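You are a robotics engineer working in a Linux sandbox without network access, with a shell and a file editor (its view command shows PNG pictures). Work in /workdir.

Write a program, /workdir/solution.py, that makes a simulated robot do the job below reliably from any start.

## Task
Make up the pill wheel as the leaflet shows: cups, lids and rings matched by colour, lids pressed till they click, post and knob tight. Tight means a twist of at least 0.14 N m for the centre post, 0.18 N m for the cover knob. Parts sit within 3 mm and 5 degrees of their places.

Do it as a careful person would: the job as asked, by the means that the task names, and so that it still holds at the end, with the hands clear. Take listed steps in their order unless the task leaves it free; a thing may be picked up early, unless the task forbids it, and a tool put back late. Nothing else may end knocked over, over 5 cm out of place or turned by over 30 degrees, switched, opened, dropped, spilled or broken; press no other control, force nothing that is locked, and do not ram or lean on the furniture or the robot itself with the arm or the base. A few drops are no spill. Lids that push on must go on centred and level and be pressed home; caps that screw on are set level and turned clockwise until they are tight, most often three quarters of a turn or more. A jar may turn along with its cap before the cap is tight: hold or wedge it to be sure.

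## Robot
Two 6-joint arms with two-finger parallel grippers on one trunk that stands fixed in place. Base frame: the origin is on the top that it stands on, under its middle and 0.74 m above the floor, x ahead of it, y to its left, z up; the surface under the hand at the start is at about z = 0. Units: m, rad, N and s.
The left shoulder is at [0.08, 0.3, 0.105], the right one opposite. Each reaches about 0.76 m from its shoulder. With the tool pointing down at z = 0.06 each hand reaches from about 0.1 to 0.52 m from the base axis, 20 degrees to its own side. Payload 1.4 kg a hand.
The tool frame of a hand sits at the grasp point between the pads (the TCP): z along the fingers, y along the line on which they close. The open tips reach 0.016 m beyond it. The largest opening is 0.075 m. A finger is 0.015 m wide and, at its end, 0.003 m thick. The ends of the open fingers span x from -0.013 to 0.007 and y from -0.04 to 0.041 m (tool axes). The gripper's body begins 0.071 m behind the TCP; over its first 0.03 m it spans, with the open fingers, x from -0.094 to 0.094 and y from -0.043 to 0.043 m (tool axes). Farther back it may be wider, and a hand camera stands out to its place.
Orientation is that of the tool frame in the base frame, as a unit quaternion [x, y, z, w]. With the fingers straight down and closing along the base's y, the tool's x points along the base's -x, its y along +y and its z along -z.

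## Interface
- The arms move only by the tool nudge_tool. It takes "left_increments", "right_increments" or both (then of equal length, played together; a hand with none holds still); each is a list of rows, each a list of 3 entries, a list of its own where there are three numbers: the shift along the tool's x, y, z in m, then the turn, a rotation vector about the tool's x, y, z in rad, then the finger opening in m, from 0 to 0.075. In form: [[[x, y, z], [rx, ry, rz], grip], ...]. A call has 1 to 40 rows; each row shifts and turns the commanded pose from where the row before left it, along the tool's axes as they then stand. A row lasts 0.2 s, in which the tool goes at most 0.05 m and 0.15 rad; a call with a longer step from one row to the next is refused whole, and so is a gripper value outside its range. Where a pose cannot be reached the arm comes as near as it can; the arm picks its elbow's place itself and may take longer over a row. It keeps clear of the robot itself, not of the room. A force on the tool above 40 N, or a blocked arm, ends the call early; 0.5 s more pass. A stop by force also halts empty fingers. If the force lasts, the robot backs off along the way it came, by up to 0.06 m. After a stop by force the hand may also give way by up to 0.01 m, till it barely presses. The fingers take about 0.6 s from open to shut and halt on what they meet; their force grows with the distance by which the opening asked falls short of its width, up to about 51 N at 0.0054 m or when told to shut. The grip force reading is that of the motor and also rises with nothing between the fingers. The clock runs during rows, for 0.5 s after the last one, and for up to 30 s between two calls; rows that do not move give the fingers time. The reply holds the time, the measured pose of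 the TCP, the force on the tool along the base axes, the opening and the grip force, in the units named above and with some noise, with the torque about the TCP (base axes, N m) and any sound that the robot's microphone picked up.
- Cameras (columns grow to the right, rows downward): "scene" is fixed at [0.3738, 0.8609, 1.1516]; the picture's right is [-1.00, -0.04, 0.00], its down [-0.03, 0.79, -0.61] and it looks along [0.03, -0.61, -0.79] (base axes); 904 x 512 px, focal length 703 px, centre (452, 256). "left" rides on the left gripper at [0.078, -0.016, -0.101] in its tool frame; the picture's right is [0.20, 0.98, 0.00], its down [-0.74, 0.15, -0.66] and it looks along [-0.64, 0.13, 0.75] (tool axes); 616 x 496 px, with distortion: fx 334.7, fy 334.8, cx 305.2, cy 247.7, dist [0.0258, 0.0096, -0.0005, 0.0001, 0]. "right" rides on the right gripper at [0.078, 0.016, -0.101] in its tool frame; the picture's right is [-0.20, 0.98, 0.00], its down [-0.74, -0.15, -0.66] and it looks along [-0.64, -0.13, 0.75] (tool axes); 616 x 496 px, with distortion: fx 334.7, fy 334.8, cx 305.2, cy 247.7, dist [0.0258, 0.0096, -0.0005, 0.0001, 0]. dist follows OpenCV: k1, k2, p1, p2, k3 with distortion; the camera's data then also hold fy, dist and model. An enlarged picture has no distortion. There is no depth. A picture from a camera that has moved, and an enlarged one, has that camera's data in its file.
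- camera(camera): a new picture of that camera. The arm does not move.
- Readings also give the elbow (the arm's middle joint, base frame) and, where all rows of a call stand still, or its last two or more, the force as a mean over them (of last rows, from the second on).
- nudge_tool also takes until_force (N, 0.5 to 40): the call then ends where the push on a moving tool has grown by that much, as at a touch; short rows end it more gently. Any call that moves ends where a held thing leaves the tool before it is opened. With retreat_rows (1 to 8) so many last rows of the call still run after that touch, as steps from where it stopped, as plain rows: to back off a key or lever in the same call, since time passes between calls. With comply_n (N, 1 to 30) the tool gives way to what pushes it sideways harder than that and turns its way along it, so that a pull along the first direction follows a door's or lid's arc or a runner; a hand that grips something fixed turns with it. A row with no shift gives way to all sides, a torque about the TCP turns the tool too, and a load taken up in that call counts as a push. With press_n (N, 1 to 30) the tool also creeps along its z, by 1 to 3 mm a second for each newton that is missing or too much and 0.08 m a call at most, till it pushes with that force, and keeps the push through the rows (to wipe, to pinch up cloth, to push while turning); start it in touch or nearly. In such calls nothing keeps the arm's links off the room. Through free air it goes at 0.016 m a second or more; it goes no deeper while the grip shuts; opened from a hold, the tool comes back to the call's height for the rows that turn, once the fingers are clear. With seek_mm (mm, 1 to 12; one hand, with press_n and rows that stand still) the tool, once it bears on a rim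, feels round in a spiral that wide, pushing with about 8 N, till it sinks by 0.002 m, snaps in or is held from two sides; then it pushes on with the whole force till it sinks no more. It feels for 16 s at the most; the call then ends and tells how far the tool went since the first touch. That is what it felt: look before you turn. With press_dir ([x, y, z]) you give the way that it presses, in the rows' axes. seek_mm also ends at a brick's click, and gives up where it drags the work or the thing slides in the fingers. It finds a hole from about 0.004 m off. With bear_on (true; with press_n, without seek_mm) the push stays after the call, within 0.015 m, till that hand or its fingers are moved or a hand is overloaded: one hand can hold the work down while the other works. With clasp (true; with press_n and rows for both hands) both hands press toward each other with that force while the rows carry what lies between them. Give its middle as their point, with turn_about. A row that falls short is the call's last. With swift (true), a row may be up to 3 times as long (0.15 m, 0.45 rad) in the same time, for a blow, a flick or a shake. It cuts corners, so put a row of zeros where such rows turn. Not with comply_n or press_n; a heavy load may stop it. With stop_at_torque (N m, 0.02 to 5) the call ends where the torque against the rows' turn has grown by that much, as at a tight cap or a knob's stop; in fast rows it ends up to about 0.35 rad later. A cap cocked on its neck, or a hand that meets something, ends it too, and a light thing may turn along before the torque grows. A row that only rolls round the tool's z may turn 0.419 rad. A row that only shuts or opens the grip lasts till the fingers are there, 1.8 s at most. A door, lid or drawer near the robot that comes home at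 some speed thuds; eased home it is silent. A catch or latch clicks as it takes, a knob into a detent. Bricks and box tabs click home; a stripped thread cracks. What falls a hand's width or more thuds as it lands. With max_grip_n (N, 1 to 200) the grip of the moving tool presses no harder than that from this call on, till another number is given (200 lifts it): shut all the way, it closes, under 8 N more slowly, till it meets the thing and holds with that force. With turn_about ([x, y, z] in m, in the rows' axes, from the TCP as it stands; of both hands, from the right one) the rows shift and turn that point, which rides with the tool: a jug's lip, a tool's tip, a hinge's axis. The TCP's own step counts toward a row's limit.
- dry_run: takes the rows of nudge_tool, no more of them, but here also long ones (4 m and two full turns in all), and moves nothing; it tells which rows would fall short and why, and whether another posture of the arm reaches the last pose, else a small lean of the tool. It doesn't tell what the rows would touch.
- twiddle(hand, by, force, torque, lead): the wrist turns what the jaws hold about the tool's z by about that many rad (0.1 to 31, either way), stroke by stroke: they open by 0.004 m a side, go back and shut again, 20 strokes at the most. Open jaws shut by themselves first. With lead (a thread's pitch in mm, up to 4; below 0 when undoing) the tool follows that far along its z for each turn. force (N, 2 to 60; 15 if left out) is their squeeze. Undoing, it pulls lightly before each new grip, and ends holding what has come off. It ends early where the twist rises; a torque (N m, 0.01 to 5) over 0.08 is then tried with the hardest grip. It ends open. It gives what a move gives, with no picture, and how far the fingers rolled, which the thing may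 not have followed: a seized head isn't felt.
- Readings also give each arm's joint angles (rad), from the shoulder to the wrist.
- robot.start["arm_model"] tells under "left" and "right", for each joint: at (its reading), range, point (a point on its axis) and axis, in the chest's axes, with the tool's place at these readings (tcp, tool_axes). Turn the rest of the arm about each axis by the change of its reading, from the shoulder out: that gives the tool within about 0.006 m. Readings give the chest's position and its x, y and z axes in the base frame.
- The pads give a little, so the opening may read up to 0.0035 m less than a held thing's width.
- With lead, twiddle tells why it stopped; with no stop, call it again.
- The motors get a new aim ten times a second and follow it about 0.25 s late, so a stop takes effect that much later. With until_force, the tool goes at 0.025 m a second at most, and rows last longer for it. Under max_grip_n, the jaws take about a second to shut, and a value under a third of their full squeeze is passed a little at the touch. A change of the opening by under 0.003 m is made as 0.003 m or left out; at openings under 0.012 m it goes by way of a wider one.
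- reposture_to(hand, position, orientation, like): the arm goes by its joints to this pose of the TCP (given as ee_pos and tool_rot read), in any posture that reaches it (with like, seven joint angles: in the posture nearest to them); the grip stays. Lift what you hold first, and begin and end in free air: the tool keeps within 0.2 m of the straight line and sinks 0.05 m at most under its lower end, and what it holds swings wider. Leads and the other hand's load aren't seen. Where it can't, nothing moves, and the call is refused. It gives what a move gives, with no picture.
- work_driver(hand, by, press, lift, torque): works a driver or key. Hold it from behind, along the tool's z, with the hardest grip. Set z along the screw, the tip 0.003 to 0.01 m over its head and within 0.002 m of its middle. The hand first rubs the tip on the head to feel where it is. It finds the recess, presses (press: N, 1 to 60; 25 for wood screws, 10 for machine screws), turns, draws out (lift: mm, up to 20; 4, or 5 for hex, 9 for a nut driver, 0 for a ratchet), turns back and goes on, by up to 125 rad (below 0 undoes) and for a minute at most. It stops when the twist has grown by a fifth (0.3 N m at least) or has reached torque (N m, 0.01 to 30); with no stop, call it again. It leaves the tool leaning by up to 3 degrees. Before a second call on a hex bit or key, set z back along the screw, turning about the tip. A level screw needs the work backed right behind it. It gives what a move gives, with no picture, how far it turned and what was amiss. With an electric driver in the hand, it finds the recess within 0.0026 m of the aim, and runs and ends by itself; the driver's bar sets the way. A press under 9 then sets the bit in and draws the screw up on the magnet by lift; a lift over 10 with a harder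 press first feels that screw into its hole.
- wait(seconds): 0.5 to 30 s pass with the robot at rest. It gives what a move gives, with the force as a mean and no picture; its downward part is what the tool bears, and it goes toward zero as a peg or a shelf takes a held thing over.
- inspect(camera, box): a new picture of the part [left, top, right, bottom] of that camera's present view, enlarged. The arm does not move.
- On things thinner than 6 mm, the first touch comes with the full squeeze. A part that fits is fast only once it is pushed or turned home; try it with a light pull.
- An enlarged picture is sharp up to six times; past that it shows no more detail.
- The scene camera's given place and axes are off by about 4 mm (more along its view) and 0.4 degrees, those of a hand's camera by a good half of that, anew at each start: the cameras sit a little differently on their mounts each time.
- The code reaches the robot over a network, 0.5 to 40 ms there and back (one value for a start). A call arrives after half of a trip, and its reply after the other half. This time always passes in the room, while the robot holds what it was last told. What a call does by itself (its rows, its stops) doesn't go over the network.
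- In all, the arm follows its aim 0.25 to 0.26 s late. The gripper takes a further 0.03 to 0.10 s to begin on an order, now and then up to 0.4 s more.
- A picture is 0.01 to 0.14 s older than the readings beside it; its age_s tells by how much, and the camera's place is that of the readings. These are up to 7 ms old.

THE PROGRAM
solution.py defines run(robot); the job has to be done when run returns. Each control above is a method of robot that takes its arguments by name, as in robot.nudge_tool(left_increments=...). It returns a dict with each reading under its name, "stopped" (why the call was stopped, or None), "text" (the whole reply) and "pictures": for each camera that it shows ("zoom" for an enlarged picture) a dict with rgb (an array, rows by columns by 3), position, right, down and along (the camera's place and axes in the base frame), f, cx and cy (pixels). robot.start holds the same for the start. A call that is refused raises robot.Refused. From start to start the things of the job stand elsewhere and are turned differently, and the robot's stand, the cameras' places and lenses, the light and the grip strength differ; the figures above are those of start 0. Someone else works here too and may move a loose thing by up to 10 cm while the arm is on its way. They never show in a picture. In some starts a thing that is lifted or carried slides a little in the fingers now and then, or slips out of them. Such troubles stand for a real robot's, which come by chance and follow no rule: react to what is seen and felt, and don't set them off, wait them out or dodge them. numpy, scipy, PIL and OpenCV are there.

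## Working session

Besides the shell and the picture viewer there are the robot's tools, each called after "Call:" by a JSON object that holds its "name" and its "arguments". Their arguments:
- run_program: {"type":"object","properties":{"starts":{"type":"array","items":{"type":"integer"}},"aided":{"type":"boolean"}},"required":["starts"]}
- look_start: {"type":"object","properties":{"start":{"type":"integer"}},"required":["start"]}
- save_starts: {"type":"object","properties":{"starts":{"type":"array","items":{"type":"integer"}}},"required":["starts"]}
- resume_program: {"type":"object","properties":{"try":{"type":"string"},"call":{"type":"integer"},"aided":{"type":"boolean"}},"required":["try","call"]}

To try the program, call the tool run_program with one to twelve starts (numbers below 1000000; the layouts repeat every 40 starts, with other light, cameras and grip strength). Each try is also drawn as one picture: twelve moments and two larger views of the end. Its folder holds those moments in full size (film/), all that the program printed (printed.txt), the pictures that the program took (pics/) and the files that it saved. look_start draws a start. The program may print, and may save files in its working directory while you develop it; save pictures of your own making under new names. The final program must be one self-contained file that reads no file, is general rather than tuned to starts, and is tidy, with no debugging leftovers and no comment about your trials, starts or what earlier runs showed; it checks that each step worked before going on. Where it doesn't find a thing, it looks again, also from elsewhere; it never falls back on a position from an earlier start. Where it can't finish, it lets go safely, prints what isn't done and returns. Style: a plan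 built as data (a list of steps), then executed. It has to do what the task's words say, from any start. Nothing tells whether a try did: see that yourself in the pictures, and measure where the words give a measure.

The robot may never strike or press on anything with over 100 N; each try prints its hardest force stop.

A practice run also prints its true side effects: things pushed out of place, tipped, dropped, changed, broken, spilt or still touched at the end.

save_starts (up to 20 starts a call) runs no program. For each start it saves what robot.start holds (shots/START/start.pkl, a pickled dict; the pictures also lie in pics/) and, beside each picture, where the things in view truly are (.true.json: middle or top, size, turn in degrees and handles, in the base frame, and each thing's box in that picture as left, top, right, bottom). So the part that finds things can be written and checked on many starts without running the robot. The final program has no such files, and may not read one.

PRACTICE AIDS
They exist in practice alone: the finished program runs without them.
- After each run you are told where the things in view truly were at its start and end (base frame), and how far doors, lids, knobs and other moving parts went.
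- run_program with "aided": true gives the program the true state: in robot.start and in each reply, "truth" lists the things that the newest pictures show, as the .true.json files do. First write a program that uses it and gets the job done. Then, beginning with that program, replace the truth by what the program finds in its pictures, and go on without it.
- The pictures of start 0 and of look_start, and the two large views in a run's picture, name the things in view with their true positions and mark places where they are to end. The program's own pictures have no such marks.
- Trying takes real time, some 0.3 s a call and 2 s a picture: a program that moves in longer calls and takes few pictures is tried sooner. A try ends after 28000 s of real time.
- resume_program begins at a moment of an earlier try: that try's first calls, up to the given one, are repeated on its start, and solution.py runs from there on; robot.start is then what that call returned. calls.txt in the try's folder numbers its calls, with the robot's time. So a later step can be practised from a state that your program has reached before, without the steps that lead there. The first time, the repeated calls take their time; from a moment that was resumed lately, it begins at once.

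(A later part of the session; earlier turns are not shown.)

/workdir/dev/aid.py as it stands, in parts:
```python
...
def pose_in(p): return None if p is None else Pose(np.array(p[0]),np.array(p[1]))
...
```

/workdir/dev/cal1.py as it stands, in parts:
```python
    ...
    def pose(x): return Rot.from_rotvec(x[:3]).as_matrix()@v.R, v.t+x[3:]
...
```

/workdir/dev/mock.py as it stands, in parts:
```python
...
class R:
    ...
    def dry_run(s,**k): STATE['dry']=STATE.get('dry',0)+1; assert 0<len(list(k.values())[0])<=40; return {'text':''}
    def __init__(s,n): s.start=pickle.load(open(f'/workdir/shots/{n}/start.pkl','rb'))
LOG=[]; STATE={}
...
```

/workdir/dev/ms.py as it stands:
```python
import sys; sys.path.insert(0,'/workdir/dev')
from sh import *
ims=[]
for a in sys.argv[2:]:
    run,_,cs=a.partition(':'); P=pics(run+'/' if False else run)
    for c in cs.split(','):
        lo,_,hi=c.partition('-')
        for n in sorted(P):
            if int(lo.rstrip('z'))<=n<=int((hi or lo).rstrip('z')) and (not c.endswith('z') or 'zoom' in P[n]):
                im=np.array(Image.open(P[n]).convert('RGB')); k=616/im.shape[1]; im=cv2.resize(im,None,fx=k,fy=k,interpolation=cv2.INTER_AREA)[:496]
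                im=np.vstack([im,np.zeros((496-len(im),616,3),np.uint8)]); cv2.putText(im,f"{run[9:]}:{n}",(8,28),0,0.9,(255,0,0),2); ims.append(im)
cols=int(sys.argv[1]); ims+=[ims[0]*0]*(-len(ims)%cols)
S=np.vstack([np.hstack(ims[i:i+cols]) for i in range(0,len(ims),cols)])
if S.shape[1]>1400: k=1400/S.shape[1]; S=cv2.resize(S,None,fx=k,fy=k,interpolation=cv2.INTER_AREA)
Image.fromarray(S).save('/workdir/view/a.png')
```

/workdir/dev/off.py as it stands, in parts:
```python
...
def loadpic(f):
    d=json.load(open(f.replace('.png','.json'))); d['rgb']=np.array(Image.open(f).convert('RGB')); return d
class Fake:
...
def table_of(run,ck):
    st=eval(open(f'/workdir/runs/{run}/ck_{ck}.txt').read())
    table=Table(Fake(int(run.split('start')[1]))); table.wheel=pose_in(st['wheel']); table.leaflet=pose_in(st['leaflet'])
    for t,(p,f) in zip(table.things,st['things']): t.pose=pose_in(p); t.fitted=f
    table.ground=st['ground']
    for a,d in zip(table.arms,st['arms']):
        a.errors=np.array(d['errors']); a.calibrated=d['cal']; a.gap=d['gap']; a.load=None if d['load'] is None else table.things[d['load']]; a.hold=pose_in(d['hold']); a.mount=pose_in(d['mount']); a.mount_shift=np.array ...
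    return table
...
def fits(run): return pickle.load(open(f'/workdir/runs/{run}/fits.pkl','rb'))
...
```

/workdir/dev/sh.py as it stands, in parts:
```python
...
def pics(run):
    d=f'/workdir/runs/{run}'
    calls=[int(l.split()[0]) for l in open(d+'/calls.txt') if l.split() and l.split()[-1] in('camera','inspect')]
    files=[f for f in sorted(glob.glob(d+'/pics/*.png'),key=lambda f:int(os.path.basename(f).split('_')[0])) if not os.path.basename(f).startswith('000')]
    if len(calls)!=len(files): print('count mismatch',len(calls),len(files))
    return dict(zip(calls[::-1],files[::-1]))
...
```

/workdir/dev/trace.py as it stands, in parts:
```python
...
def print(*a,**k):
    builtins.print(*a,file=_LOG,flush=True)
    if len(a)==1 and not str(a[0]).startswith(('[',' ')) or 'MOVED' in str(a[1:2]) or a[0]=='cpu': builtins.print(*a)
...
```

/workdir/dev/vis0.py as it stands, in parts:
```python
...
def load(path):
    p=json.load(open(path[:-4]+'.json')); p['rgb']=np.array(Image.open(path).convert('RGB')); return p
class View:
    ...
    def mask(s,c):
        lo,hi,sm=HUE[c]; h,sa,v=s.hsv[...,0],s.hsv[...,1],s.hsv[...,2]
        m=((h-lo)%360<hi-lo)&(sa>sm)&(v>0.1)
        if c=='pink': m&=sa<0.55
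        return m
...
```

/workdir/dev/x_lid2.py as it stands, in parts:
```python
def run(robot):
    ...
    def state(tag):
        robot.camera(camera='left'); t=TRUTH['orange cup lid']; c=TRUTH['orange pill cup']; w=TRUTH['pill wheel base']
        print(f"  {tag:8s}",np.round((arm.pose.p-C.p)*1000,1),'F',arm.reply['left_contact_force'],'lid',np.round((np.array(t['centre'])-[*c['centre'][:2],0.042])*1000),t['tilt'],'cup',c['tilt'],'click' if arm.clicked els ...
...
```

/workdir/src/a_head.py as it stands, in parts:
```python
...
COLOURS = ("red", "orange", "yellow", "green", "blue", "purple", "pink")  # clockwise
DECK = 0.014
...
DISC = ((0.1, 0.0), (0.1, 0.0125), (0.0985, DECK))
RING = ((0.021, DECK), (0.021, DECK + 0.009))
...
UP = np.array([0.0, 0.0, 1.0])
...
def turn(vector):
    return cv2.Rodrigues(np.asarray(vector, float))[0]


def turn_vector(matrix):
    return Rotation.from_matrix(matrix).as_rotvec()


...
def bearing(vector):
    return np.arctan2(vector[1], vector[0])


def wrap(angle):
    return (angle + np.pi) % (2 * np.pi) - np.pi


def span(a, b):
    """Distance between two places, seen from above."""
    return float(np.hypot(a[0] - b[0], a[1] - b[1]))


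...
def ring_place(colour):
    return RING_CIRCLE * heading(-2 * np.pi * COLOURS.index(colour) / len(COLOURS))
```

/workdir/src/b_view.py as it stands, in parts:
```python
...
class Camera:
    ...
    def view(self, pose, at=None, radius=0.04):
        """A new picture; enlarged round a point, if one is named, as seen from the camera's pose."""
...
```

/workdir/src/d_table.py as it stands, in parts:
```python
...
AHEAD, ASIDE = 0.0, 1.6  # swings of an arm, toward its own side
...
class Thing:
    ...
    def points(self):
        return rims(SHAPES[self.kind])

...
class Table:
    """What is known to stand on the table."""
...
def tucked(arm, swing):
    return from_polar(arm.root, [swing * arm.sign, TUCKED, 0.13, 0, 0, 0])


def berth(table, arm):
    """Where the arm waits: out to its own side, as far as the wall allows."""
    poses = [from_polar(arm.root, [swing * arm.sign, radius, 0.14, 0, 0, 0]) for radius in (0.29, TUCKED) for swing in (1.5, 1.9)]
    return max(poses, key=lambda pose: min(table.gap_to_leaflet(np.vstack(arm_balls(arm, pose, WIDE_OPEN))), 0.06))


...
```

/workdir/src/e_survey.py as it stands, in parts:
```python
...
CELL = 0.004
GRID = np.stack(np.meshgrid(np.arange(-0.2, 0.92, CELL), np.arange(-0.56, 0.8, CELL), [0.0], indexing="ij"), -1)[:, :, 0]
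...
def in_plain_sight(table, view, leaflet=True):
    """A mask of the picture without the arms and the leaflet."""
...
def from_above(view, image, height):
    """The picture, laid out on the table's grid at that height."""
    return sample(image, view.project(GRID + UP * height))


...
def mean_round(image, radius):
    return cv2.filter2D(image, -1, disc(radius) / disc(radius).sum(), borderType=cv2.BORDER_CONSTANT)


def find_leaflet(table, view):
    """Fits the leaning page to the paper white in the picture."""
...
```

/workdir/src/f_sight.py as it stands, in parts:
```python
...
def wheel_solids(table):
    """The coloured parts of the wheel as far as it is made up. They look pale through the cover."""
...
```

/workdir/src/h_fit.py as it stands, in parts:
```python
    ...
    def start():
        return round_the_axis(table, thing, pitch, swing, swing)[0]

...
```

View /workdir/view/a.png

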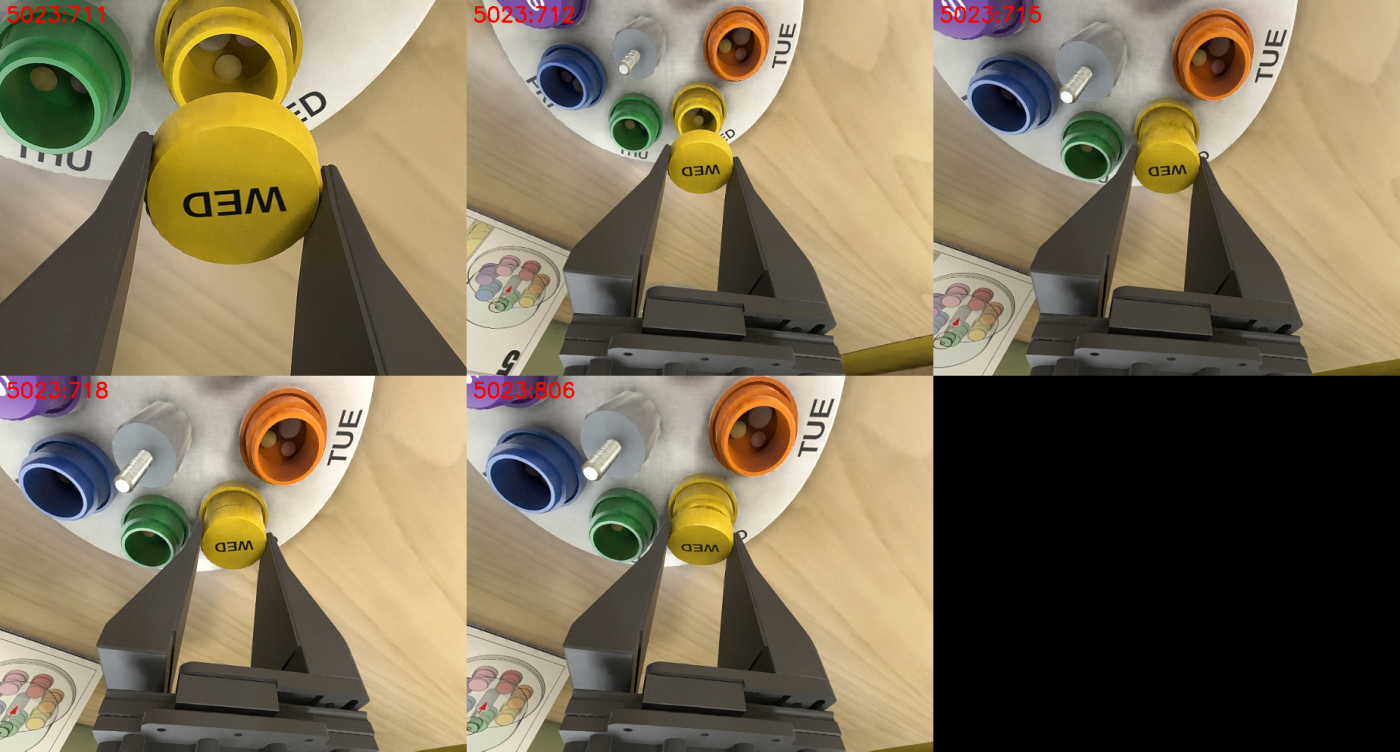

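```bash
cd /workdir && cat dev/sh.py | head -60; cat dev/ov.py; sed -n '1,/^def fit/p' src/b_view.py
```

```text
import sys,glob,os,numpy as np,cv2
from PIL import Image
def pics(run):
    d=f'/workdir/runs/{run}'
    calls=[int(l.split()[0]) for l in open(d+'/calls.txt') if l.split() and l.split()[-1] in('camera','inspect')]
    files=[f for f in sorted(glob.glob(d+'/pics/*.png'),key=lambda f:int(os.path.basename(f).split('_')[0])) if not os.path.basename(f).startswith('000')]
    if len(calls)!=len(files): print('count mismatch',len(calls),len(files))
    return dict(zip(calls[::-1],files[::-1]))
if __name__=='__main__':
    P=pics(sys.argv[1]); cols=int(sys.argv[2]); ims=[]; want=[]
    for a in sys.argv[3:]:
        lo,_,hi=a.partition('-'); want+=[n for n in sorted(P) if int(lo)<=n<=int(hi or lo)]
    for n in want:
        im=np.array(Image.open(P[n]).convert('RGB')); k=616/im.shape[1]; im=cv2.resize(im,None,fx=k,fy=k,interpolation=cv2.INTER_AREA)[:496]
        im=np.vstack([im,np.zeros((496-len(im),616,3),np.uint8)]); cv2.putText(im,str(n),(8,28),0,0.9,(255,0,0),2); ims.append(im)
    ims+=[ims[0]*0]*(-len(ims)%cols)
    S=np.vstack([np.hstack(ims[i:i+cols]) for i in range(0,len(ims),cols)])
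    if S.shape[1]>1500: k=1500/S.shape[1]; S=cv2.resize(S,None,fx=k,fy=k,interpolation=cv2.INTER_AREA)
    Image.fromarray(S).save('/workdir/view/a.png')
exec(open('/workdir/dev/off.py').read())
ims=[]
for a in sys.argv[2:]:
    run,_,ns=a.partition(':'); P=pics(run); F=fits(run)
    for n in map(int,ns.split(',')):
        f=[f for f in F if f['n']==n]
        if f: f=max(f,key=lambda f:f['share']); ims.append(overlay(view_for(P,f),f['solids'],pose_in(f['pose']),'%s:%d %.2f'%(run[9:],n,f['share'])))
        else: ims.append(overlay(View(loadpic(P[n])),[],None,'%s:%d'%(run[9:],n)))
sheet(ims,int(sys.argv[1]))
# ---------------------------------------------------------------- pictures

class View:
    """A picture without distortion, and the pose of the camera that took it."""

    def __init__(self, picture, gains=(1.0, 1.0, 1.0)):
        self.focal = np.array([picture["f"], picture.get("fy", picture["f"])], float)
        self.centre = np.array([picture["cx"], picture["cy"]], float)
        self.K = np.array([[self.focal[0], 0, self.centre[0]], [0, self.focal[1], self.centre[1]], [0, 0, 1]])
        rgb = np.ascontiguousarray(picture["rgb"])
        if "dist" in picture:
            rgb = cv2.undistort(rgb, self.K, np.array(picture["dist"], float))
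        axes = np.array([picture["right"], picture["down"], picture["along"]], float).T
        self.pose = Pose(Rotation.from_matrix(axes).as_matrix(), np.array(picture["position"], float))
        self.size = np.array(rgb.shape[1::-1])
        self.rgb = np.minimum(rgb * np.float32(gains) / 255, 1)
        self.light = self.rgb ** 2.2
        self.tone = cv2.transform(np.log(self.rgb + 0.08), np.array([[1, -1, 0], [0, -1, 1], [0.13, 0.13, 0.13]]))
        smooth = cv2.GaussianBlur(self.rgb, (0, 0), 0.8)
        self.hue, self.sat, self.val = cv2.split(cv2.cvtColor(smooth, cv2.COLOR_RGB2HSV))
        wood = self.coloured(26, 47, 0.24, 0.6) & (self.val > 0.35)
        enough = wood.mean() > 0.03
        self.wood_val = float(np.percentile(self.val[wood], 60)) if enough else float(np.median(self.val))
        self.wood_sat = float(np.median(self.sat[wood])) if enough else 0.38
        self.masks, self.slants = {}, {}
        self.gripper = self.mask("dark")

    def project(self, points):
        local = (np.asarray(points, float) - self.pose.p) @ self.pose.R
        return local[..., :2] / np.maximum(local[..., 2:], 1e-3) * self.focal + self.centre

    def scale(self, point):
        """Pixels to a metre at that point."""
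        return self.focal[0] / max((point - self.pose.p) @ self.pose.R[:, 2], 1e-3)

    def shows(self, point, margin=0.0):
        """Whether the point, with this many metres round it, is inside the picture."""
        pixel, rim = self.project(point), margin * self.scale(point)
        return bool((pixel > rim).all() and (pixel < self.size - rim).all())

    def covered(self, balls):
        """A mask of what these spheres hide."""
        hidden = np.zeros(self.val.shape, np.float32)
        for *middle, radius in balls:
            if radius * self.scale(middle) < 0.4 * self.focal[0]:
                cv2.circle(hidden, self.project(middle).clip(-5000, 5000).astype(int).tolist(), int(radius * self.scale(middle)), 1, -1)
        return hidden

    def coloured(self, first, last, least, most):
        return ((self.hue - first) % 360 < last - first) & (self.sat > least) & (self.sat <= most)

    def mask(self, paint):
        """How well each pixel agrees with a paint, from 0 to 1."""
        if paint not in self.masks:
            value = self.val / self.wood_val
            if paint in HUES:
                found = self.coloured(*HUES[paint]) & (value > 0.14)
                if paint in HUES_IN_SHEEN:
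                    found |= self.coloured(*HUES_IN_SHEEN[paint]) & (value > 0.95)
            elif paint.startswith("pale"):
                first, last = HUES[paint.split()[1]][:2]
                found = self.coloured(first - 8, last + 8, 0.08, 1.0)
            elif paint == "grey":
                found = np.clip((0.85 - self.sat / self.wood_sat) / 0.3, 0, 1) * (value > 0.3) * (value < 1.0)
            elif paint == "clear":
                found = np.clip((0.85 - self.sat / self.wood_sat) / 0.3, 0, 1) * (value > 0.45)
            elif paint == "paper":
                found = (self.sat < 0.62 * self.wood_sat) & (value > 0.6)
            else:
                found = (value < 0.48) & (self.sat < 0.4)
            self.masks[paint] = found.astype(np.float32)
        return self.masks[paint]

    def edge_slants(self, blur):
        """The slant of the edge at each pixel, as a vector at twice its angle; short where the edge is faint."""
        if blur not in self.slants:
            smooth = cv2.GaussianBlur(np.log(self.rgb + 0.08), (0, 0), blur)
            across, down = (cv2.Sobel(smooth, -1, *order) * blur / 8 for order in ((1, 0), (0, 1)))
            slants = np.dstack([(down ** 2 - across ** 2).sum(2), -2 * (across * down).sum(2)])
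            self.slants[blur] = slants / ((across ** 2 + down ** 2).sum(2, keepdims=True) + 0.0003)
        return self.slants[blur]


def white_balance(colours, tint):
    """Gains for red, green and blue that give these colours the tint they have in plain light."""
    levels = np.log(colours.reshape(-1, 3) + 0.004)
    cast = np.median(levels - levels[:, 1:2], axis=0) - np.log(tint)
    return np.exp(-0.8 * (cast - cast.mean()))


class Camera:
    """A camera, freed of its colour cast. That shows on the white points named, or else on the hand's own gripper."""

    def __init__(self, robot, name, whites=None):
        self.robot, self.name = robot, name
        first = View(robot.start["pictures"][name])
        self.given, self.focal, self.centre, self.size = first.pose, first.focal, first.centre, first.size
        if whites is None:
            self.gains = white_balance(first.rgb[-70:-6, self.size[0] // 3:-self.size[0] // 3], GRIPPER_TINT)
        else:
            colours = [colour for colour in sample(first.rgb, first.project(whites)) if 0.45 < colour.max() < 0.98]
            self.gains = white_balance(np.array(colours + [WHITE_TINT] * 10), WHITE_TINT)

    def view(self, pose, at=None, radius=0.04):
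        """A new picture; enlarged round a point, if one is named, as seen from the camera's pose."""
        if at is None:
            return View(self.robot.camera(camera=self.name)["pictures"][self.name], self.gains)
        local = pose.inverse() @ at
        depth = max(local[2], 0.03)
        half = self.size * np.clip(radius * self.focal[0] * np.linalg.norm(local) / depth ** 2 / self.size[1], 1 / 12, 0.5)
        middle = np.clip(local[:2] / depth * self.focal + self.centre, half, self.size - half)
        box = np.concatenate([middle - half, middle + half]).round().tolist()
        return View(self.robot.inspect(camera=self.name, box=box)["pictures"]["zoom"], self.gains)

    def look(self, at=None, radius=0.04):
        view = self.view(self.given, at, radius)
        view.pose = self.given
        return view


def sample(image, pixels):
    grid = np.asarray(pixels, np.float32)
    rows = grid.reshape(-1, grid.shape[-2], 2)
    return cv2.remap(image, rows, None, cv2.INTER_LINEAR).reshape(grid.shape[:-1] + image.shape[2:])


def rims(shape, place=(0.0, 0.0, 0.0), count=60):
    angles = np.linspace(0, 2 * np.pi, count, endpoint=False)
    circle = np.stack([np.cos(angles), np.sin(angles), 0 * angles], 1)
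    return np.concatenate([circle * radius + UP * height for radius, height in shape]) + place


def silhouette(view, pose, points):
    pixels = view.project(pose @ points).astype(np.float32)
    order = cv2.convexHull(pixels, returnPoints=False)[:, 0]
    return points[order], pixels[order]


def outline(view, pose, points, count=64):
    """Evenly spaced points on a convex solid's outline, their pixels and outward normals."""
    corners, pixels = silhouette(view, pose, points)
    sides = np.roll(pixels, -1, 0) - pixels
    lengths = np.linalg.norm(sides, axis=1) + 1e-9
    ends = np.cumsum(lengths)
    along = (np.arange(count) + 0.5) * ends[-1] / count
    side = np.searchsorted(ends, along)
    part = (1 - (ends[side] - along) / lengths[side])[:, None]
    spots = corners[side] * (1 - part) + np.roll(corners, -1, 0)[side] * part
    seen = view.project(pose @ spots)
    normals = sides[side][:, ::-1] * [1, -1] / lengths[side][:, None]
    normals *= np.sign(((seen - pixels.mean(0)) * normals).sum(1))[:, None]
    return spots, seen, normals


def paint_tone(view, paint, pixels):
    """The colour that a paint has within this outline, or None if it isn't there."""
    left, top = np.clip(pixels.min(0), 0, view.size).astype(int)
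    right, bottom = np.clip(pixels.max(0) + 1, 0, view.size).astype(int)
    inside = np.zeros((bottom - top, right - left), np.uint8)
    if inside.size:
        cv2.fillConvexPoly(inside, (pixels - [left, top]).astype(np.int32), 1)
    tones = view.tone[top:bottom, left:right][inside * view.mask(paint)[top:bottom, left:right] > 0.5]
    return np.median(tones, axis=0) if len(tones) > 10 else None


def edge_offsets(view, paint, pixels, normals, reach):
    """How far along each normal the paint ends; nan where it doesn't, or where a finger hides it."""
    tone = paint_tone(view, paint, pixels)
    if tone is None:
        return np.full(len(pixels), np.nan)
    steps = np.arange(-reach - 5, reach + 5.1, 0.5)
    line = pixels[:, None] + normals[:, None] * steps[:, None]
    unlike = np.square(sample(view.tone, line) - tone).sum(2)
    total = np.cumsum(1 - np.minimum(unlike / max(np.percentile(unlike[:, -4:].mean(1), 45), 0.01), 1), 1)
    fall = (2 * total[:, 7:-7] - total[:, :-14] - total[:, 14:]) / 7
    near = 1 - 0.4 * (steps[7:-7] / (reach + 2)) ** 2
    best = np.argmax(fall * near, 1)
    rough = steps[7:-7][best] + 0.25
    change = np.square(np.diff(sample(view.light, line), axis=1)).sum(2) + 1e-12
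    middles = steps[:-1] + 0.25
    for width in (2.0, 1.5):
        weight = change * np.exp(-0.5 * ((middles - rough[:, None]) / width) ** 2)
        rough = (weight * middles).sum(1) / weight.sum(1)
    beyond = pixels + normals * (rough[:, None] + 4)
    good = ((beyond > 6) & (beyond < view.size - 6)).all(1) & (fall[np.arange(len(best)), best] > 0.2)
    return np.where(good & (sample(view.gripper, beyond) < 0.5), rough, np.nan)


def fit(view, solids, guess, slack, sway, hidden_by=()):
```

```bash
cd /workdir && cat dev/off.py; python dev/ov.py 2 064_start5023:718,884,912,955; python - <<'E'
exec(open('/workdir/dev/off.py').read())
F=fits('064_start5023')
for f in F:
    if 660<f['n']<1010 and f['who'][0]=='track_wheel':
        p=pose_in(f['pose']); print(f['n'],f['who'][:3],round(f['share'],2),p.p*1000,np.degrees(turn_vector(p.R@turn(-UP*bearing(p.R[:,0])))),round(np.degrees(bearing(p.R[:,0])),1))
E
```

```text
"""Offline helpers: load a run's checkpoint and pictures."""
import sys,glob,json,pickle,os
sys.path.insert(0,'/workdir/dev')
from sh import pics
from PIL import Image
exec(''.join(open(f).read() for f in sorted(glob.glob('/workdir/src/*.py'))+['/workdir/dev/aid.py']))
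def loadpic(f):
    d=json.load(open(f.replace('.png','.json'))); d['rgb']=np.array(Image.open(f).convert('RGB')); return d
class Fake:
    Refused=RuntimeError
    def dry_run(s,**k): return {'text':''}
    def __init__(s,n): s.start=pickle.load(open(f'/workdir/shots/{n%40}/start.pkl','rb'))
def table_of(run,ck):
    st=eval(open(f'/workdir/runs/{run}/ck_{ck}.txt').read())
    table=Table(Fake(int(run.split('start')[1]))); table.wheel=pose_in(st['wheel']); table.leaflet=pose_in(st['leaflet'])
    for t,(p,f) in zip(table.things,st['things']): t.pose=pose_in(p); t.fitted=f
    table.ground=st['ground']
    for a,d in zip(table.arms,st['arms']):
        a.errors=np.array(d['errors']); a.calibrated=d['cal']; a.gap=d['gap']; a.load=None if d['load'] is None else table.things[d['load']]; a.hold=pose_in(d['hold']); a.mount=pose_in(d['mount']); a.mount_shift=np.array(d['shift'])
    return table
def view_of(arm,f):
    v=View(loadpic(f),arm.camera.gains); arm.reading=v.pose@arm.mount.inverse(); v.pose=arm.pose@arm.lens(arm.errors); return v
def overlay(view,solids,pose,label=''):
    im=cv2.resize((view.rgb*255).astype(np.uint8),None,fx=1.1,fy=1.1)
    for paint,points in solids:
        spots,px,nm=outline(view,pose,points); off=edge_offsets(view,paint,px,nm,2.5)
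        for u,o in zip(px,off):
            if np.abs(u).max()<3000: cv2.circle(im,tuple(np.round((u+0.5)*1.1-0.5).astype(int).tolist()),1,(0,255,0) if abs(o)<1+0.00025*view.scale(pose.p) else (0,0,0) if np.isnan(o) else (255,255,255),-1)
    cv2.putText(im,label,(8,28),0,0.9,(255,0,0),2); return im
def sheet(ims,cols=2):
    h,w=ims[0].shape[:2]; ims=[cv2.resize(i,(w,h)) for i in ims]; ims+=[ims[0]*0]*(-len(ims)%cols)
    S=np.vstack([np.hstack(ims[i:i+cols]) for i in range(0,len(ims),cols)])
    if S.shape[1]>1400: k=1400/S.shape[1]; S=cv2.resize(S,None,fx=k,fy=k,interpolation=cv2.INTER_AREA)
    Image.fromarray(S).save('/workdir/view/a.png')
def fits(run): return pickle.load(open(f'/workdir/runs/{run}/fits.pkl','rb'))
def view_for(P,f):
    v=View(loadpic(P[f['n']]),*f['gains']); v.pose=pose_in(f['cam']); return v
665 ['track_wheel', 'line_up', 'set_on'] 0.78 [332.04 194.6   -0.8 ] [-0.27 -0.36  0.  ] 137.0
668 ['track_wheel', 'confirm_wheel', 'touch'] 0.71 [332.65 194.1   -1.19] [ 0.05 -0.36  0.  ] 137.0
676 ['track_wheel', 'touch', 'set_on'] 0.7 [333.23 194.03  -1.23] [-0.  -0.4  0. ] 137.1
680 ['track_wheel', 'height_on_axis', 'sits'] 0.66 [332.4  194.39  -0.45] [-0.08 -0.22  0.  ] 137.1
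686 ['track_wheel', 'confirm_wheel', 'press_home'] 0.68 [332.13 192.65  -1.18] [-0.21 -0.27  0.  ] 136.8
693 ['track_wheel', 'height_on_axis', 'sits'] 0.72 [332.43 193.17  -0.75] [-0.19 -0.12 -0.  ] 137.1
712 ['track_wheel', 'line_up', 'set_on'] 0.65 [333.25 195.46  -0.45] [0.07 0.25 0.  ] 136.5
715 ['track_wheel', 'confirm_wheel', 'touch'] 0.63 [334.07 195.04  -3.41] [ 0.07 -0.09  0.  ] 136.5
718 ['track_wheel', 'touch', 'set_on'] 0.58 [333.97 194.23  -3.67] [ 0.02 -0.1   0.  ] 136.3
724 ['track_wheel', 'confirm_wheel', 'touch'] 0.59 [334.16 194.76  -3.63] [ 0.01 -0.16  0.  ] 136.5
727 ['track_wheel', 'touch', 'set_on'] 0.58 [334.54 194.83  -3.53] [ 0.07 -0.1   0.  ] 136.4
734 ['track_wheel', 'confirm_wheel', 'touch'] 0.63 [333.92 195.51  -3.93] [-0.09 -0.12  0.  ] 136.5
742 ['track_wheel', 'touch', 'set_on'] 0.59 [334.61 194.83  -3.85] [ 0.07 -0.13  0.  ] 136.5
749 ['track_wheel', 'confirm_wheel', 'touch'] 0.61 [333.9  194.37  -3.56] [-0.04 -0.11  0.  ] 136.2
753 ['track_wheel', 'touch', 'set_on'] 0.59 [334.43 194.25  -3.69] [ 0.08 -0.18  0.  ] 136.3
758 ['track_wheel', 'confirm_wheel', 'touch'] 0.62 [334.13 194.71  -3.54] [ 0.02 -0.09  0.  ] 136.3
763 ['track_wheel', 'touch', 'set_on'] 0.59 [334.44 194.7   -3.62] [ 0.05 -0.06  0.  ] 136.4
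769 ['track_wheel', 'confirm_wheel', 'touch'] 0.61 [334.44 195.01  -3.51] [-0.02 -0.16  0.  ] 136.6
777 ['track_wheel', 'touch', 'set_on'] 0.56 [334.6  195.35  -3.56] [ 0.04 -0.05  0.  ] 136.5
784 ['track_wheel', 'confirm_wheel', 'touch'] 0.59 [334.49 195.27  -3.35] [ 0.12 -0.12  0.  ] 136.7
792 ['track_wheel', 'touch', 'set_on'] 0.54 [334.03 194.79  -3.6 ] [ 0.16 -0.17  0.  ] 136.7
798 ['track_wheel', 'confirm_wheel', 'touch'] 0.58 [334.38 194.82  -4.02] [-0.04 -0.11  0.  ] 136.4
806 ['track_wheel', 'touch', 'set_on'] 0.6 [334.25 194.99  -3.98] [-0.05 -0.13  0.  ] 136.5
843 ['track_wheel', 'line_up', 'set_on'] 0.67 [333.03 194.85  -0.44] [0.02 0.22 0.  ] 136.5
846 ['track_wheel', 'confirm_wheel', 'touch'] 0.57 [334.17 194.65  -3.82] [ 0.01 -0.16  0.  ] 136.5
849 ['track_wheel', 'touch', 'set_on'] 0.6 [334.49 194.85  -3.79] [-0.01 -0.11  0.  ] 136.3
855 ['track_wheel', 'confirm_wheel', 'touch'] 0.59 [334.02 194.45  -3.47] [-0.02 -0.13  0.  ] 136.3
863 ['track_wheel', 'touch', 'set_on'] 0.56 [334.16 194.56  -3.31] [ 0.05 -0.07  0.  ] 136.5
869 ['track_wheel', 'confirm_wheel', 'touch'] 0.61 [334.01 194.38  -3.62] [-0.07 -0.14  0.  ] 136.4
873 ['track_wheel', 'touch', 'set_on'] 0.57 [334.45 194.82  -3.52] [ 0.   -0.12  0.  ] 136.4
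879 ['track_wheel', 'confirm_wheel', 'touch'] 0.57 [334.54 195.53  -3.27] [ 0.02 -0.14  0.  ] 136.5
884 ['track_wheel', 'touch', 'set_on'] 0.6 [334.71 195.56  -3.64] [ 0.06 -0.09  0.  ] 136.5
890 ['track_wheel', 'confirm_wheel', 'touch'] 0.62 [334.44 194.4   -3.59] [-0.05 -0.16  0.  ] 136.3
898 ['track_wheel', 'touch', 'set_on'] 0.55 [333.87 194.46  -3.26] [ 0.06 -0.07  0.  ] 136.2
904 ['track_wheel', 'confirm_wheel', 'touch'] 0.6 [334.29 194.35  -3.12] [ 0.14 -0.22  0.  ] 136.5
912 ['track_wheel', 'touch', 'set_on'] 0.64 [334.15 194.97  -2.62] [ 0.21 -0.26  0.  ] 136.7
916 ['track_wheel', 'height_on_axis', 'sits'] 0.57 [333.76 194.61  -2.13] [ 0.19 -0.14 -0.  ] 136.5
922 ['track_wheel', 'confirm_wheel', 'press_home'] 0.6 [333.44 194.71  -0.89] [ 0.01 -0.24  0.  ] 137.0
929 ['track_wheel', 'height_on_axis', 'sits'] 0.56 [333.25 194.2   -0.59] [ 0.14 -0.21  0.  ] 136.9
948 ['track_wheel', 'line_up', 'set_on'] 0.67 [334.   194.42  -1.98] [-0.24 -0.13 -0.  ] 136.8
951 ['track_wheel', 'confirm_wheel', 'touch'] 0.61 [332.95 194.26  -0.43] [ 0.02 -0.01 -0.  ] 136.7
955 ['track_wheel', 'touch', 'set_on'] 0.62 [333.6  194.21  -0.65] [ 0.06 -0.23  0.  ] 136.8
959 ['track_wheel', 'height_on_axis', 'sits'] 0.63 [332.22 194.52  -0.15] [ 0.32  0.12 -0.  ] 136.7
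965 ['track_wheel', 'confirm_wheel', 'press_home'] 0.54 [333.36 194.22  -0.67] [-0.25  0.07 -0.  ] 136.9
972 ['track_wheel', 'height_on_axis', 'sits'] 0.59 [332.95 194.21  -0.23] [ 0.23 -0.28  0.  ] 136.7
991 ['track_wheel', 'line_up', 'set_on'] 0.67 [333.53 195.17  -0.63] [ 0.36 -0.18 -0.  ] 137.0
994 ['track_wheel', 'confirm_wheel', 'touch'] 0.65 [333.57 194.63  -1.47] [ 0.59 -0.07 -0.  ] 136.9
1002 ['track_wheel', 'touch', 'set_on'] 0.66 [333.83 194.59  -1.86] [ 0.71 -0.23 -0.  ] 137.0
1006 ['track_wheel', 'height_on_axis', 'sits'] 0.6 [332.62 195.05  -0.62] [ 0.86  0.04 -0.  ] 136.8
```

View /workdir/view/a.png

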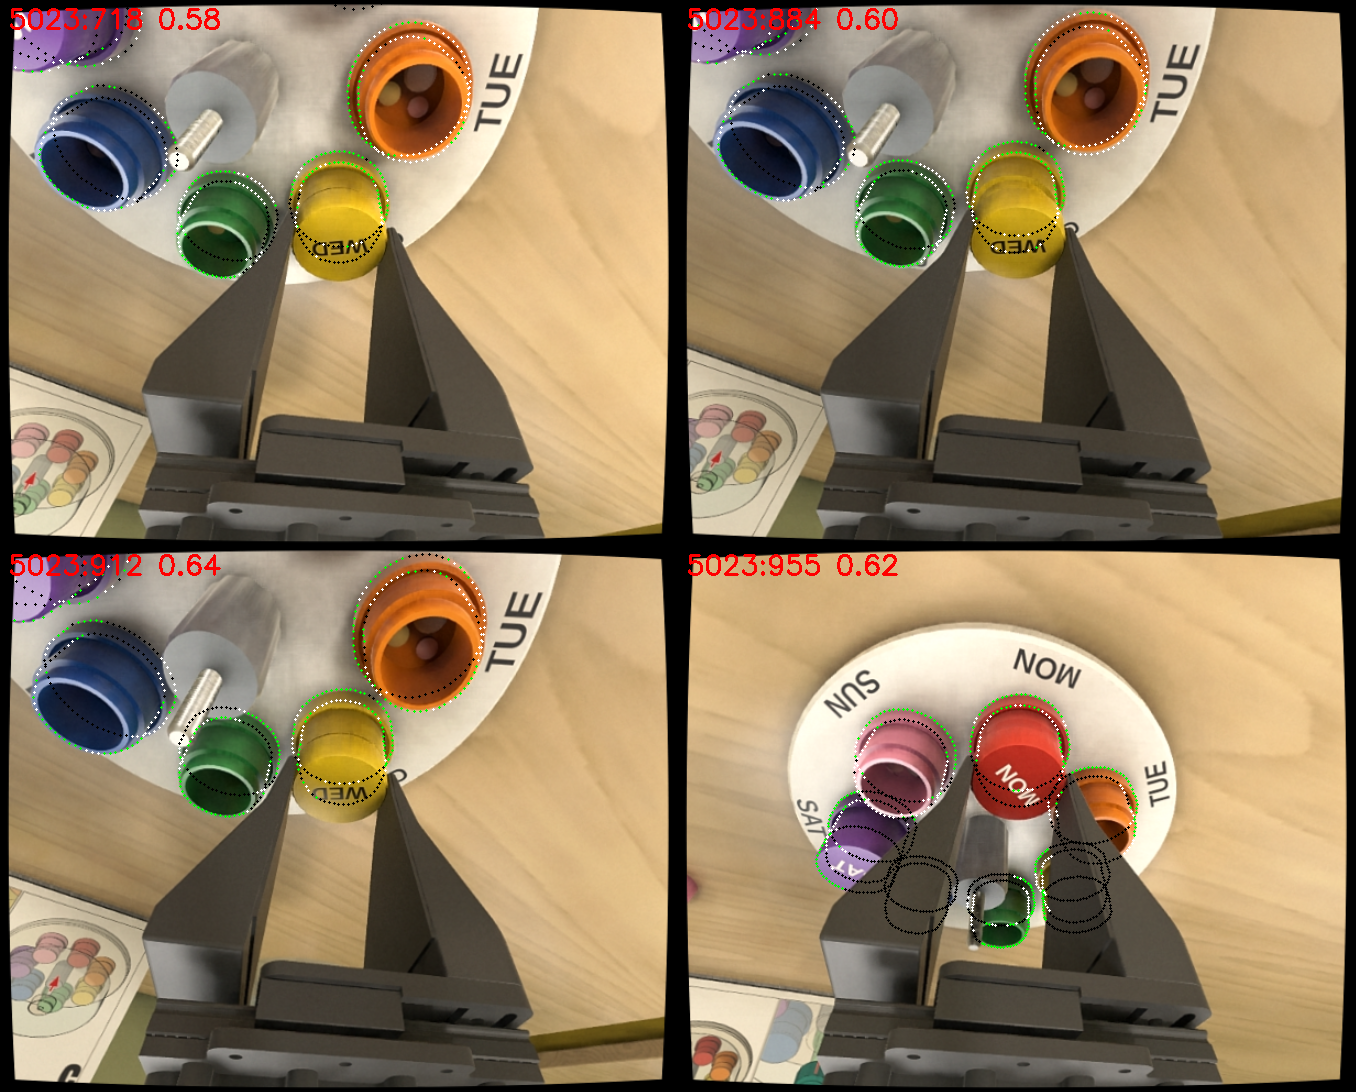

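```bash
cd /workdir && ls runs/*/trace.txt | wc -l; grep -l "look_round" runs/0[3-6]*/trace.txt | wc -l; for f in $(grep -l "wheel None" runs/0[2-6]*/trace.txt); do echo $f $(grep -m1 "wheel None" $f | cut -c17-70) $(grep -m1 "calibrate left" $f | cut -c15-70); done; cat runs/0[4-6]*/printed.txt | grep ": " | grep -v "^\[\|Not done" | sed -E 's/(red|orange|yellow|green|blue|purple|pink) //g' | cut -c1-100 | sort | uniq -c | sort -rn | head -30; python dev/ms.py 2 064_start5034:11-13,41-41
```

```text
80
77
runs/034_start1026/trace.txt -> wheel None ([0.36, 0.15, 0.013], -180.0) leaflet ( calibrate left [0.34 0.3 0.01]
runs/035_start2006/trace.txt -> wheel None ([0.24, 0.098, 0.013], -93.0) leaflet ( calibrate left [0.31 0.06 0.01]
runs/039_start2013/trace.txt -> wheel None ([0.351, 0.221, 0.013], -45.0) leaflet calibrate left [ 0.25 -0.01 0.01]
runs/039_start2028/trace.txt -> wheel None ([0.334, 0.147, 0.013], -178.0) leaflet calibrate left [0.28 0.34 0.01]
runs/041_start3030/trace.txt -> wheel None ([0.303, 0.326, 0.013], -180.0) leaflet calibrate left [0.16 0.45 0.01]
runs/049_start3217/trace.txt -> wheel None ([0.299, 0.16, 0.013], -221.0) leaflet calibrate left [array([0.39, 0.06, 0.01])]
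runs/064_start5034/trace.txt -> wheel None ([0.267, 0.142, 0.013], 87.0) leaflet ( calibrate left [array([0.35, 0.32, 0.01])]
     19 calibrate the right arm: the right arm could not be calibrated
     16 set the post on: the post is not where it was
     12 set the lid on: no hand can take the lid
     11 set the lid on: the lid is not where it was
     11 put the cover on: no hand can take the cover
     10 put the cup in its ring: the cup is not where it was
      7 set the lid on: the lid does not go into its place
      6 screw the knob tight: the wheel is not where it was
      4 set the lid on: the fingers missed the lid
      4 put the cup in its ring: the hand does not get down to the cup
      4 put the cup in its ring: the cup has slid in the fingers
      4 put the cup in its ring: the cup does not go into its place
      4 put the cup in its ring: not found: cup
      4 put the cup in its ring: no hand can take the cup
      3 set the lid on: the lid has to be taken another way
      3 put the cover on: the fingers missed the cover
      2 set the lid on: the hand does not get down to the lid
      2 put the cup in its ring: the left arm stopped in row 7 (left hand): the held thing left the tool; th
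      2 put the cup in its ring: the fingers missed the cup
      2 put the cover on: the cover has to be taken another way
      1 {'left_ee_pos': [0.3854, -0.0602, 0.0303], 'left_contact_force': [1.2, -2.1, 2.0], 'left_opening': 0
      1 {'left_ee_pos': [0.3854, -0.0602, 0.0303], 'left_contact_force': [1.1, -2.8, 1.8], 'left_opening': 0
      1 {'left_ee_pos': [0.3842, -0.0598, 0.0247], 'left_contact_force': [-0.4, 0.8, -1.1], 'left_opening': 
      1 {'left_ee_pos': [0.3459, 0.1581, 0.0568], 'left_tool_rot': [0.166, 0.986, -0.018, 0.026], 'left_cont
      1 {'left_ee_pos': [0.3437, 0.1581, 0.0569], 'left_tool_rot': [0.163, 0.982, -0.03, 0.091], 'left_conta
      1 {'left_ee_pos': [0.3428, 0.1604, 0.0619], 'left_tool_rot': [0.162, 0.986, -0.016, 0.021], 'left_cont
      1 {'left_ee_pos': [0.3427, 0.1583, 0.0569], 'left_tool_rot': [0.163, 0.982, -0.029, 0.089], 'left_cont
      1 {'left_ee_pos': [0.3422, 0.1589, 0.0612], 'left_tool_rot': [0.168, 0.986, -0.016, 0.019], 'left_cont
      1 set the post on: the post has slid in the fingers
      1 set the post on: the fingers missed the post
```

View /workdir/view/a.png

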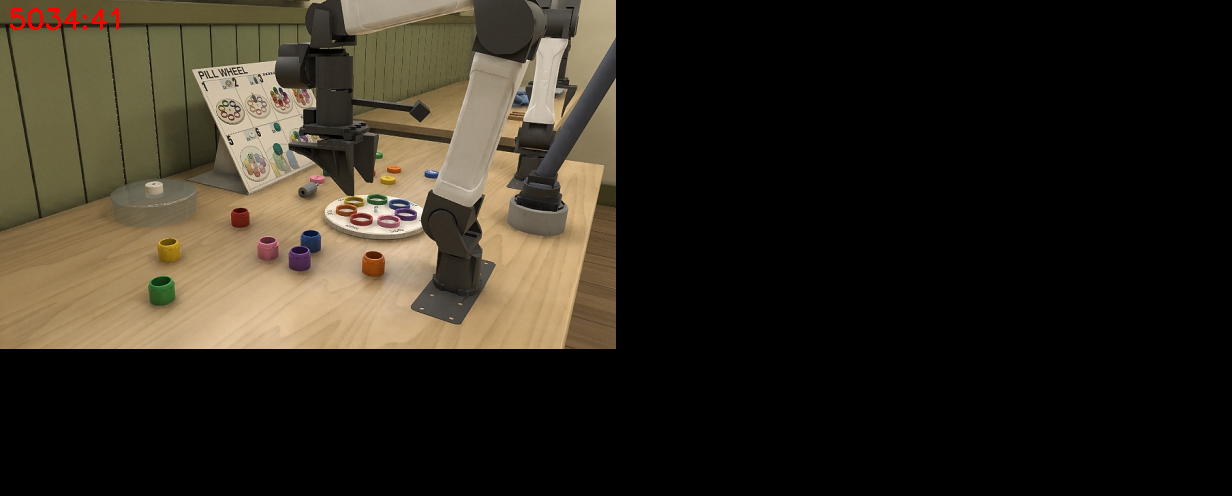

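```bash
cd /workdir && sed -n 41,44p runs/064_start5034/calls.txt; python - <<'E'
exec(open('/workdir/dev/off.py').read())
run='064_start5034'; P=pics(run); F=fits(run)
for f in F:
    if 'spot_wheel' in f['who']: print(f['n'],f['who'],round(f['share'],2),pose_in(f['guess']).p*1000,np.degrees(bearing(pose_in(f['guess']).R[:,0])),pose_in(f['pose']).p*1000)
table=table_of(run,'post')
for t in table.things: t.fitted=False
for a in table.arms: a.errors*=0; a.gap=0.075
table.left.reading=tucked(table.left,AHEAD); table.right.reading=berth(table,table.right)
g=[f for f in F if 41<f['n']<60][0]['gains']
v=View(loadpic(P[41]),*g); print(v.pose.p)
free=in_plain_sight(table,v)
im=(v.rgb*255*(0.4+0.6*free[...,None])).astype(np.uint8)
m=np.zeros_like(im)
for c in COLOURS: m[v.mask(c)>0]=(v.rgb*255)[v.mask(c)>0]
m[v.mask('paper')>0]=200
Image.fromarray(np.vstack([im,m])).save('view/a.png')
E
```

```text
41 51.4 s camera
42 51.6 s inspect
43 51.9 s inspect
44 57.2 s inspect
9 ['spot_wheel', 'find_wheel', 'level_scene', 'look_round'] 0.06 [356. 324.   0.] 29.999999999999996 [358.5  331.76  -0.  ]
9 ['spot_wheel', 'find_wheel', 'level_scene', 'look_round'] 0.05 [358.5  331.76  -0.  ] 37.17223715701055 [358.14 334.54  -0.01]
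9 ['spot_wheel', 'find_wheel', 'level_scene', 'look_round'] 0.05 [358.14 334.54  -0.01] 40.834808032997664 [358.27 334.23  -0.01]
16 ['spot_wheel', 'find_wheel', 'survey', 'look_round'] 0.05 [360. 336.   0.] 29.999999999999996 [345.82 350.39  -0.03]
16 ['spot_wheel', 'find_wheel', 'survey', 'look_round'] 0.13 [345.82 350.39  -0.03] 37.0339768528373 [334.18 346.01  -0.03]
16 ['spot_wheel', 'find_wheel', 'survey', 'look_round'] 0.12 [334.18 346.01  -0.03] 35.86493369816381 [332.25 345.44  -0.04]
42 ['spot_wheel', 'find_wheel', 'survey', 'calibrate_arm'] 0.14 [268. 152.   0.] 114.00000000000001 [261.14 166.01  -0.05]
42 ['spot_wheel', 'find_wheel', 'survey', 'calibrate_arm'] 0.21 [261.14 166.01  -0.05] 108.91291125917125 [260.91 166.9   -0.09]
42 ['spot_wheel', 'find_wheel', 'survey', 'calibrate_arm'] 0.21 [260.91 166.9   -0.09] 108.1407075306511 [261.09 166.69  -0.11]
102 ['spot_wheel', 'find_wheel', 'survey', 'calibrate_arm'] 0.14 [268. 152.   0.] 114.00000000000001 [261.18 165.96  -0.05]
102 ['spot_wheel', 'find_wheel', 'survey', 'calibrate_arm'] 0.21 [261.18 165.96  -0.05] 108.84999254060591 [260.99 166.79  -0.09]
102 ['spot_wheel', 'find_wheel', 'survey', 'calibrate_arm'] 0.22 [260.99 166.79  -0.09] 108.022006174428 [260.99 166.78  -0.12]
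174 ['spot_wheel', 'find_wheel', 'survey', 'search'] 0.76 [276. 140.   0.] 96.00000000000001 [272.75 140.    -1.09]
174 ['spot_wheel', 'find_wheel', 'survey', 'search'] 0.85 [272.75 140.    -1.09] 88.37460280740204 [273.08 139.63  -2.1 ]
174 ['spot_wheel', 'find_wheel', 'survey', 'search'] 0.9 [273.08 139.63  -2.1 ] 88.34018380907344 [273.34 139.31  -2.94]
231 ['spot_wheel', 'glance_at_wheel', 'set_down', 'bring'] 0.04 [352. 336.   0.] 24.000000000000004 [346.5  337.26  -0.01]
231 ['spot_wheel', 'glance_at_wheel', 'set_down', 'bring'] 0.05 [346.5  337.26  -0.01] 23.427516381159982 [346.29 337.56  -0.01]
231 ['spot_wheel', 'glance_at_wheel', 'set_down', 'bring'] 0.05 [346.29 337.56  -0.01] 23.399201868525054 [346.28 337.61  -0.02]
1088 ['spot_wheel', 'glance_at_wheel', 'set_down', 'bring'] 0.61 [272. 156.   0.] 90.0 [272.07 146.82  -0.34]
1088 ['spot_wheel', 'glance_at_wheel', 'set_down', 'bring'] 0.6 [272.07 146.82  -0.34] 84.12520783726971 [272.41 146.13  -0.65]
1088 ['spot_wheel', 'glance_at_wheel', 'set_down', 'bring'] 0.61 [272.41 146.13  -0.65] 84.1101918260102 [272.69 145.55  -0.91]
1146 ['spot_wheel', 'glance_at_wheel', 'set_down', 'bring'] 0.06 [ 32. -60.   0.] 96.00000000000001 [ 36.46 -69.5    0.03]
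1146 ['spot_wheel', 'glance_at_wheel', 'set_down', 'bring'] 0.06 [ 36.46 -69.5    0.03] 91.0559214747745 [ 40.95 -76.24   0.08]
1146 ['spot_wheel', 'glance_at_wheel', 'set_down', 'bring'] 0.07 [ 40.95 -76.24   0.08] 97.24384610399318 [ 44.13 -85.67   0.22]
[-0.1   0.94  0.37]
```

View /workdir/view/a.png

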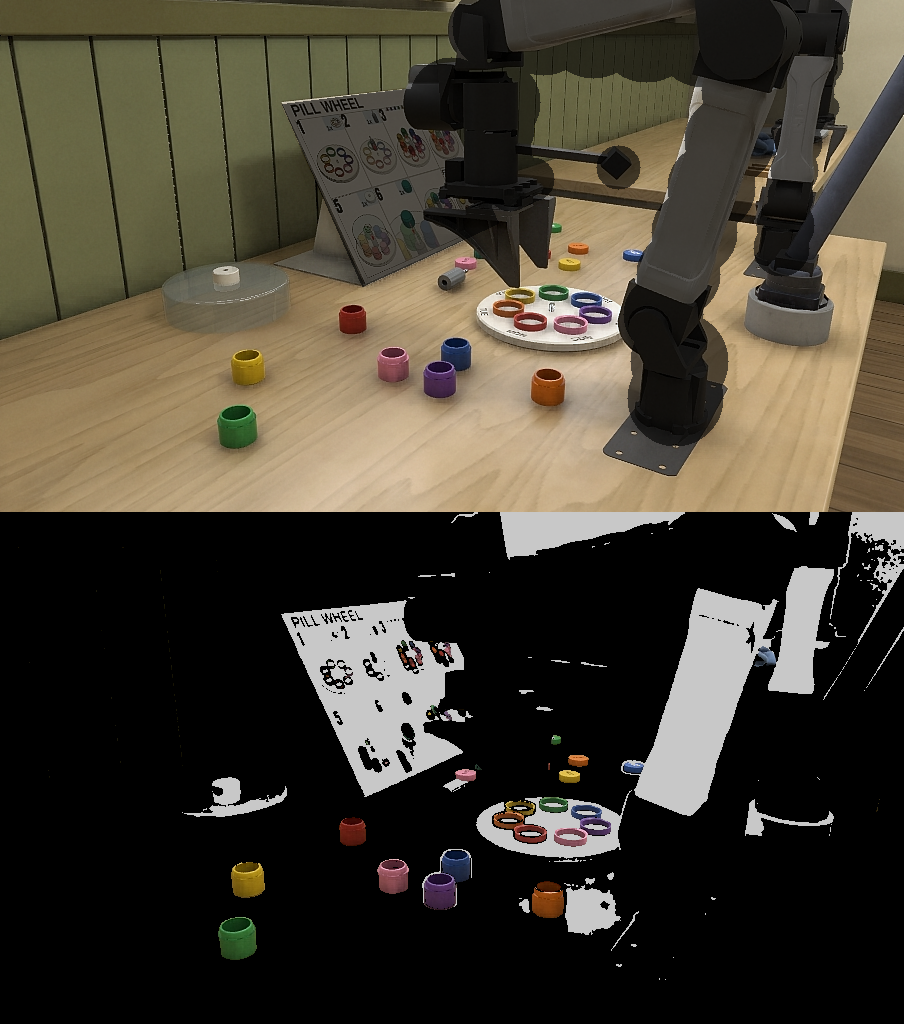

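```bash
cd /workdir && ls shots | wc -l && cat > dev/spot.py <<'E'
exec(open('/workdir/dev/off.py').read())
import itertools
def coarse(table,view,f):
    free = in_plain_sight(table, view)
    heights = {paint: (points[:, 2].max() + RING[1][1]) / 2 for paint, points in wheel_solids(table)}
    maps = [f(mean_round(from_above(view, view.mask(paint) * free, height), 0.026)) for paint, height in heights.items()]
    deck = mean_round(from_above(view, view.mask("paper") * free, DECK), DISC[0][0])
    options = []
    for yaw in np.radians(np.arange(0, 360, 6)):
        offsets = [np.round(turn(UP * yaw) @ ring_place(colour) / CELL).astype(int)[:2] for colour in COLOURS]
        votes = 0.6 * deck + sum(np.roll(found, -offset, (0, 1)) for found, offset in zip(maps, offsets))
        options.append((votes.max(), yaw, np.argmax(votes)))
    votes, yaw, cell = max(options)
    return votes,yaw,GRID.reshape(-1,3)[cell]
def one(n):
    r=Fake(0); r.start=pickle.load(open(f'/workdir/shots/{n}/start.pkl','rb')); table=Table(r)
    T=[t for f in glob.glob(f'/workdir/shots/{n}/pics/*scene*.true.json') for t in (lambda j:j if isinstance(j,list) else j['things'])(json.load(open(f))) if t['name']=='pill wheel base']
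    if not T: return None
    v=View(r.start['pictures']['scene'],table.scene.gains); find_leaflet(table,v); out=[]
    for f in (lambda x:np.minimum(x,0.12),lambda x:np.minimum(x,0.1+0.15*x)):
        votes,yaw,p=coarse(table,v,f); out+=[votes,span(p,T[0]['centre'])*1000,np.degrees(wrap(yaw-np.radians(T[0]['yaw']-90)))]
    return [n]+out
from multiprocessing import Pool
ns=sorted(int(os.path.basename(os.path.dirname(f))) for f in glob.glob('/workdir/shots/*/start.pkl'))
with Pool(2) as p: R=np.array([r for r in p.map(one,ns) if r])
print(len(R))
for k in (1,4):
    ok=R[:,k+1]<40; print('near',ok.sum(),'good',((R[:,k+1]<18)&(abs(R[:,k+2])<10)).sum(),'pos',np.percentile(R[ok,k+1],[50,90,100]),'yaw',np.percentile(abs(R[ok,k+2]),[50,90,100]))
print(R[(R[:,2]<40)!=(R[:,5]<40)])
E
python dev/spot.py
```

```text
120
120
near 105 good 82 pos [ 8.54 14.82 30.59] yaw [ 3. 13. 27.]
near 104 good 99 pos [ 8.06 14.56 38.47] yaw [2. 3. 7.]
[[1046.      0.43   14.      3.      0.48  322.1  -123.  ]]
```

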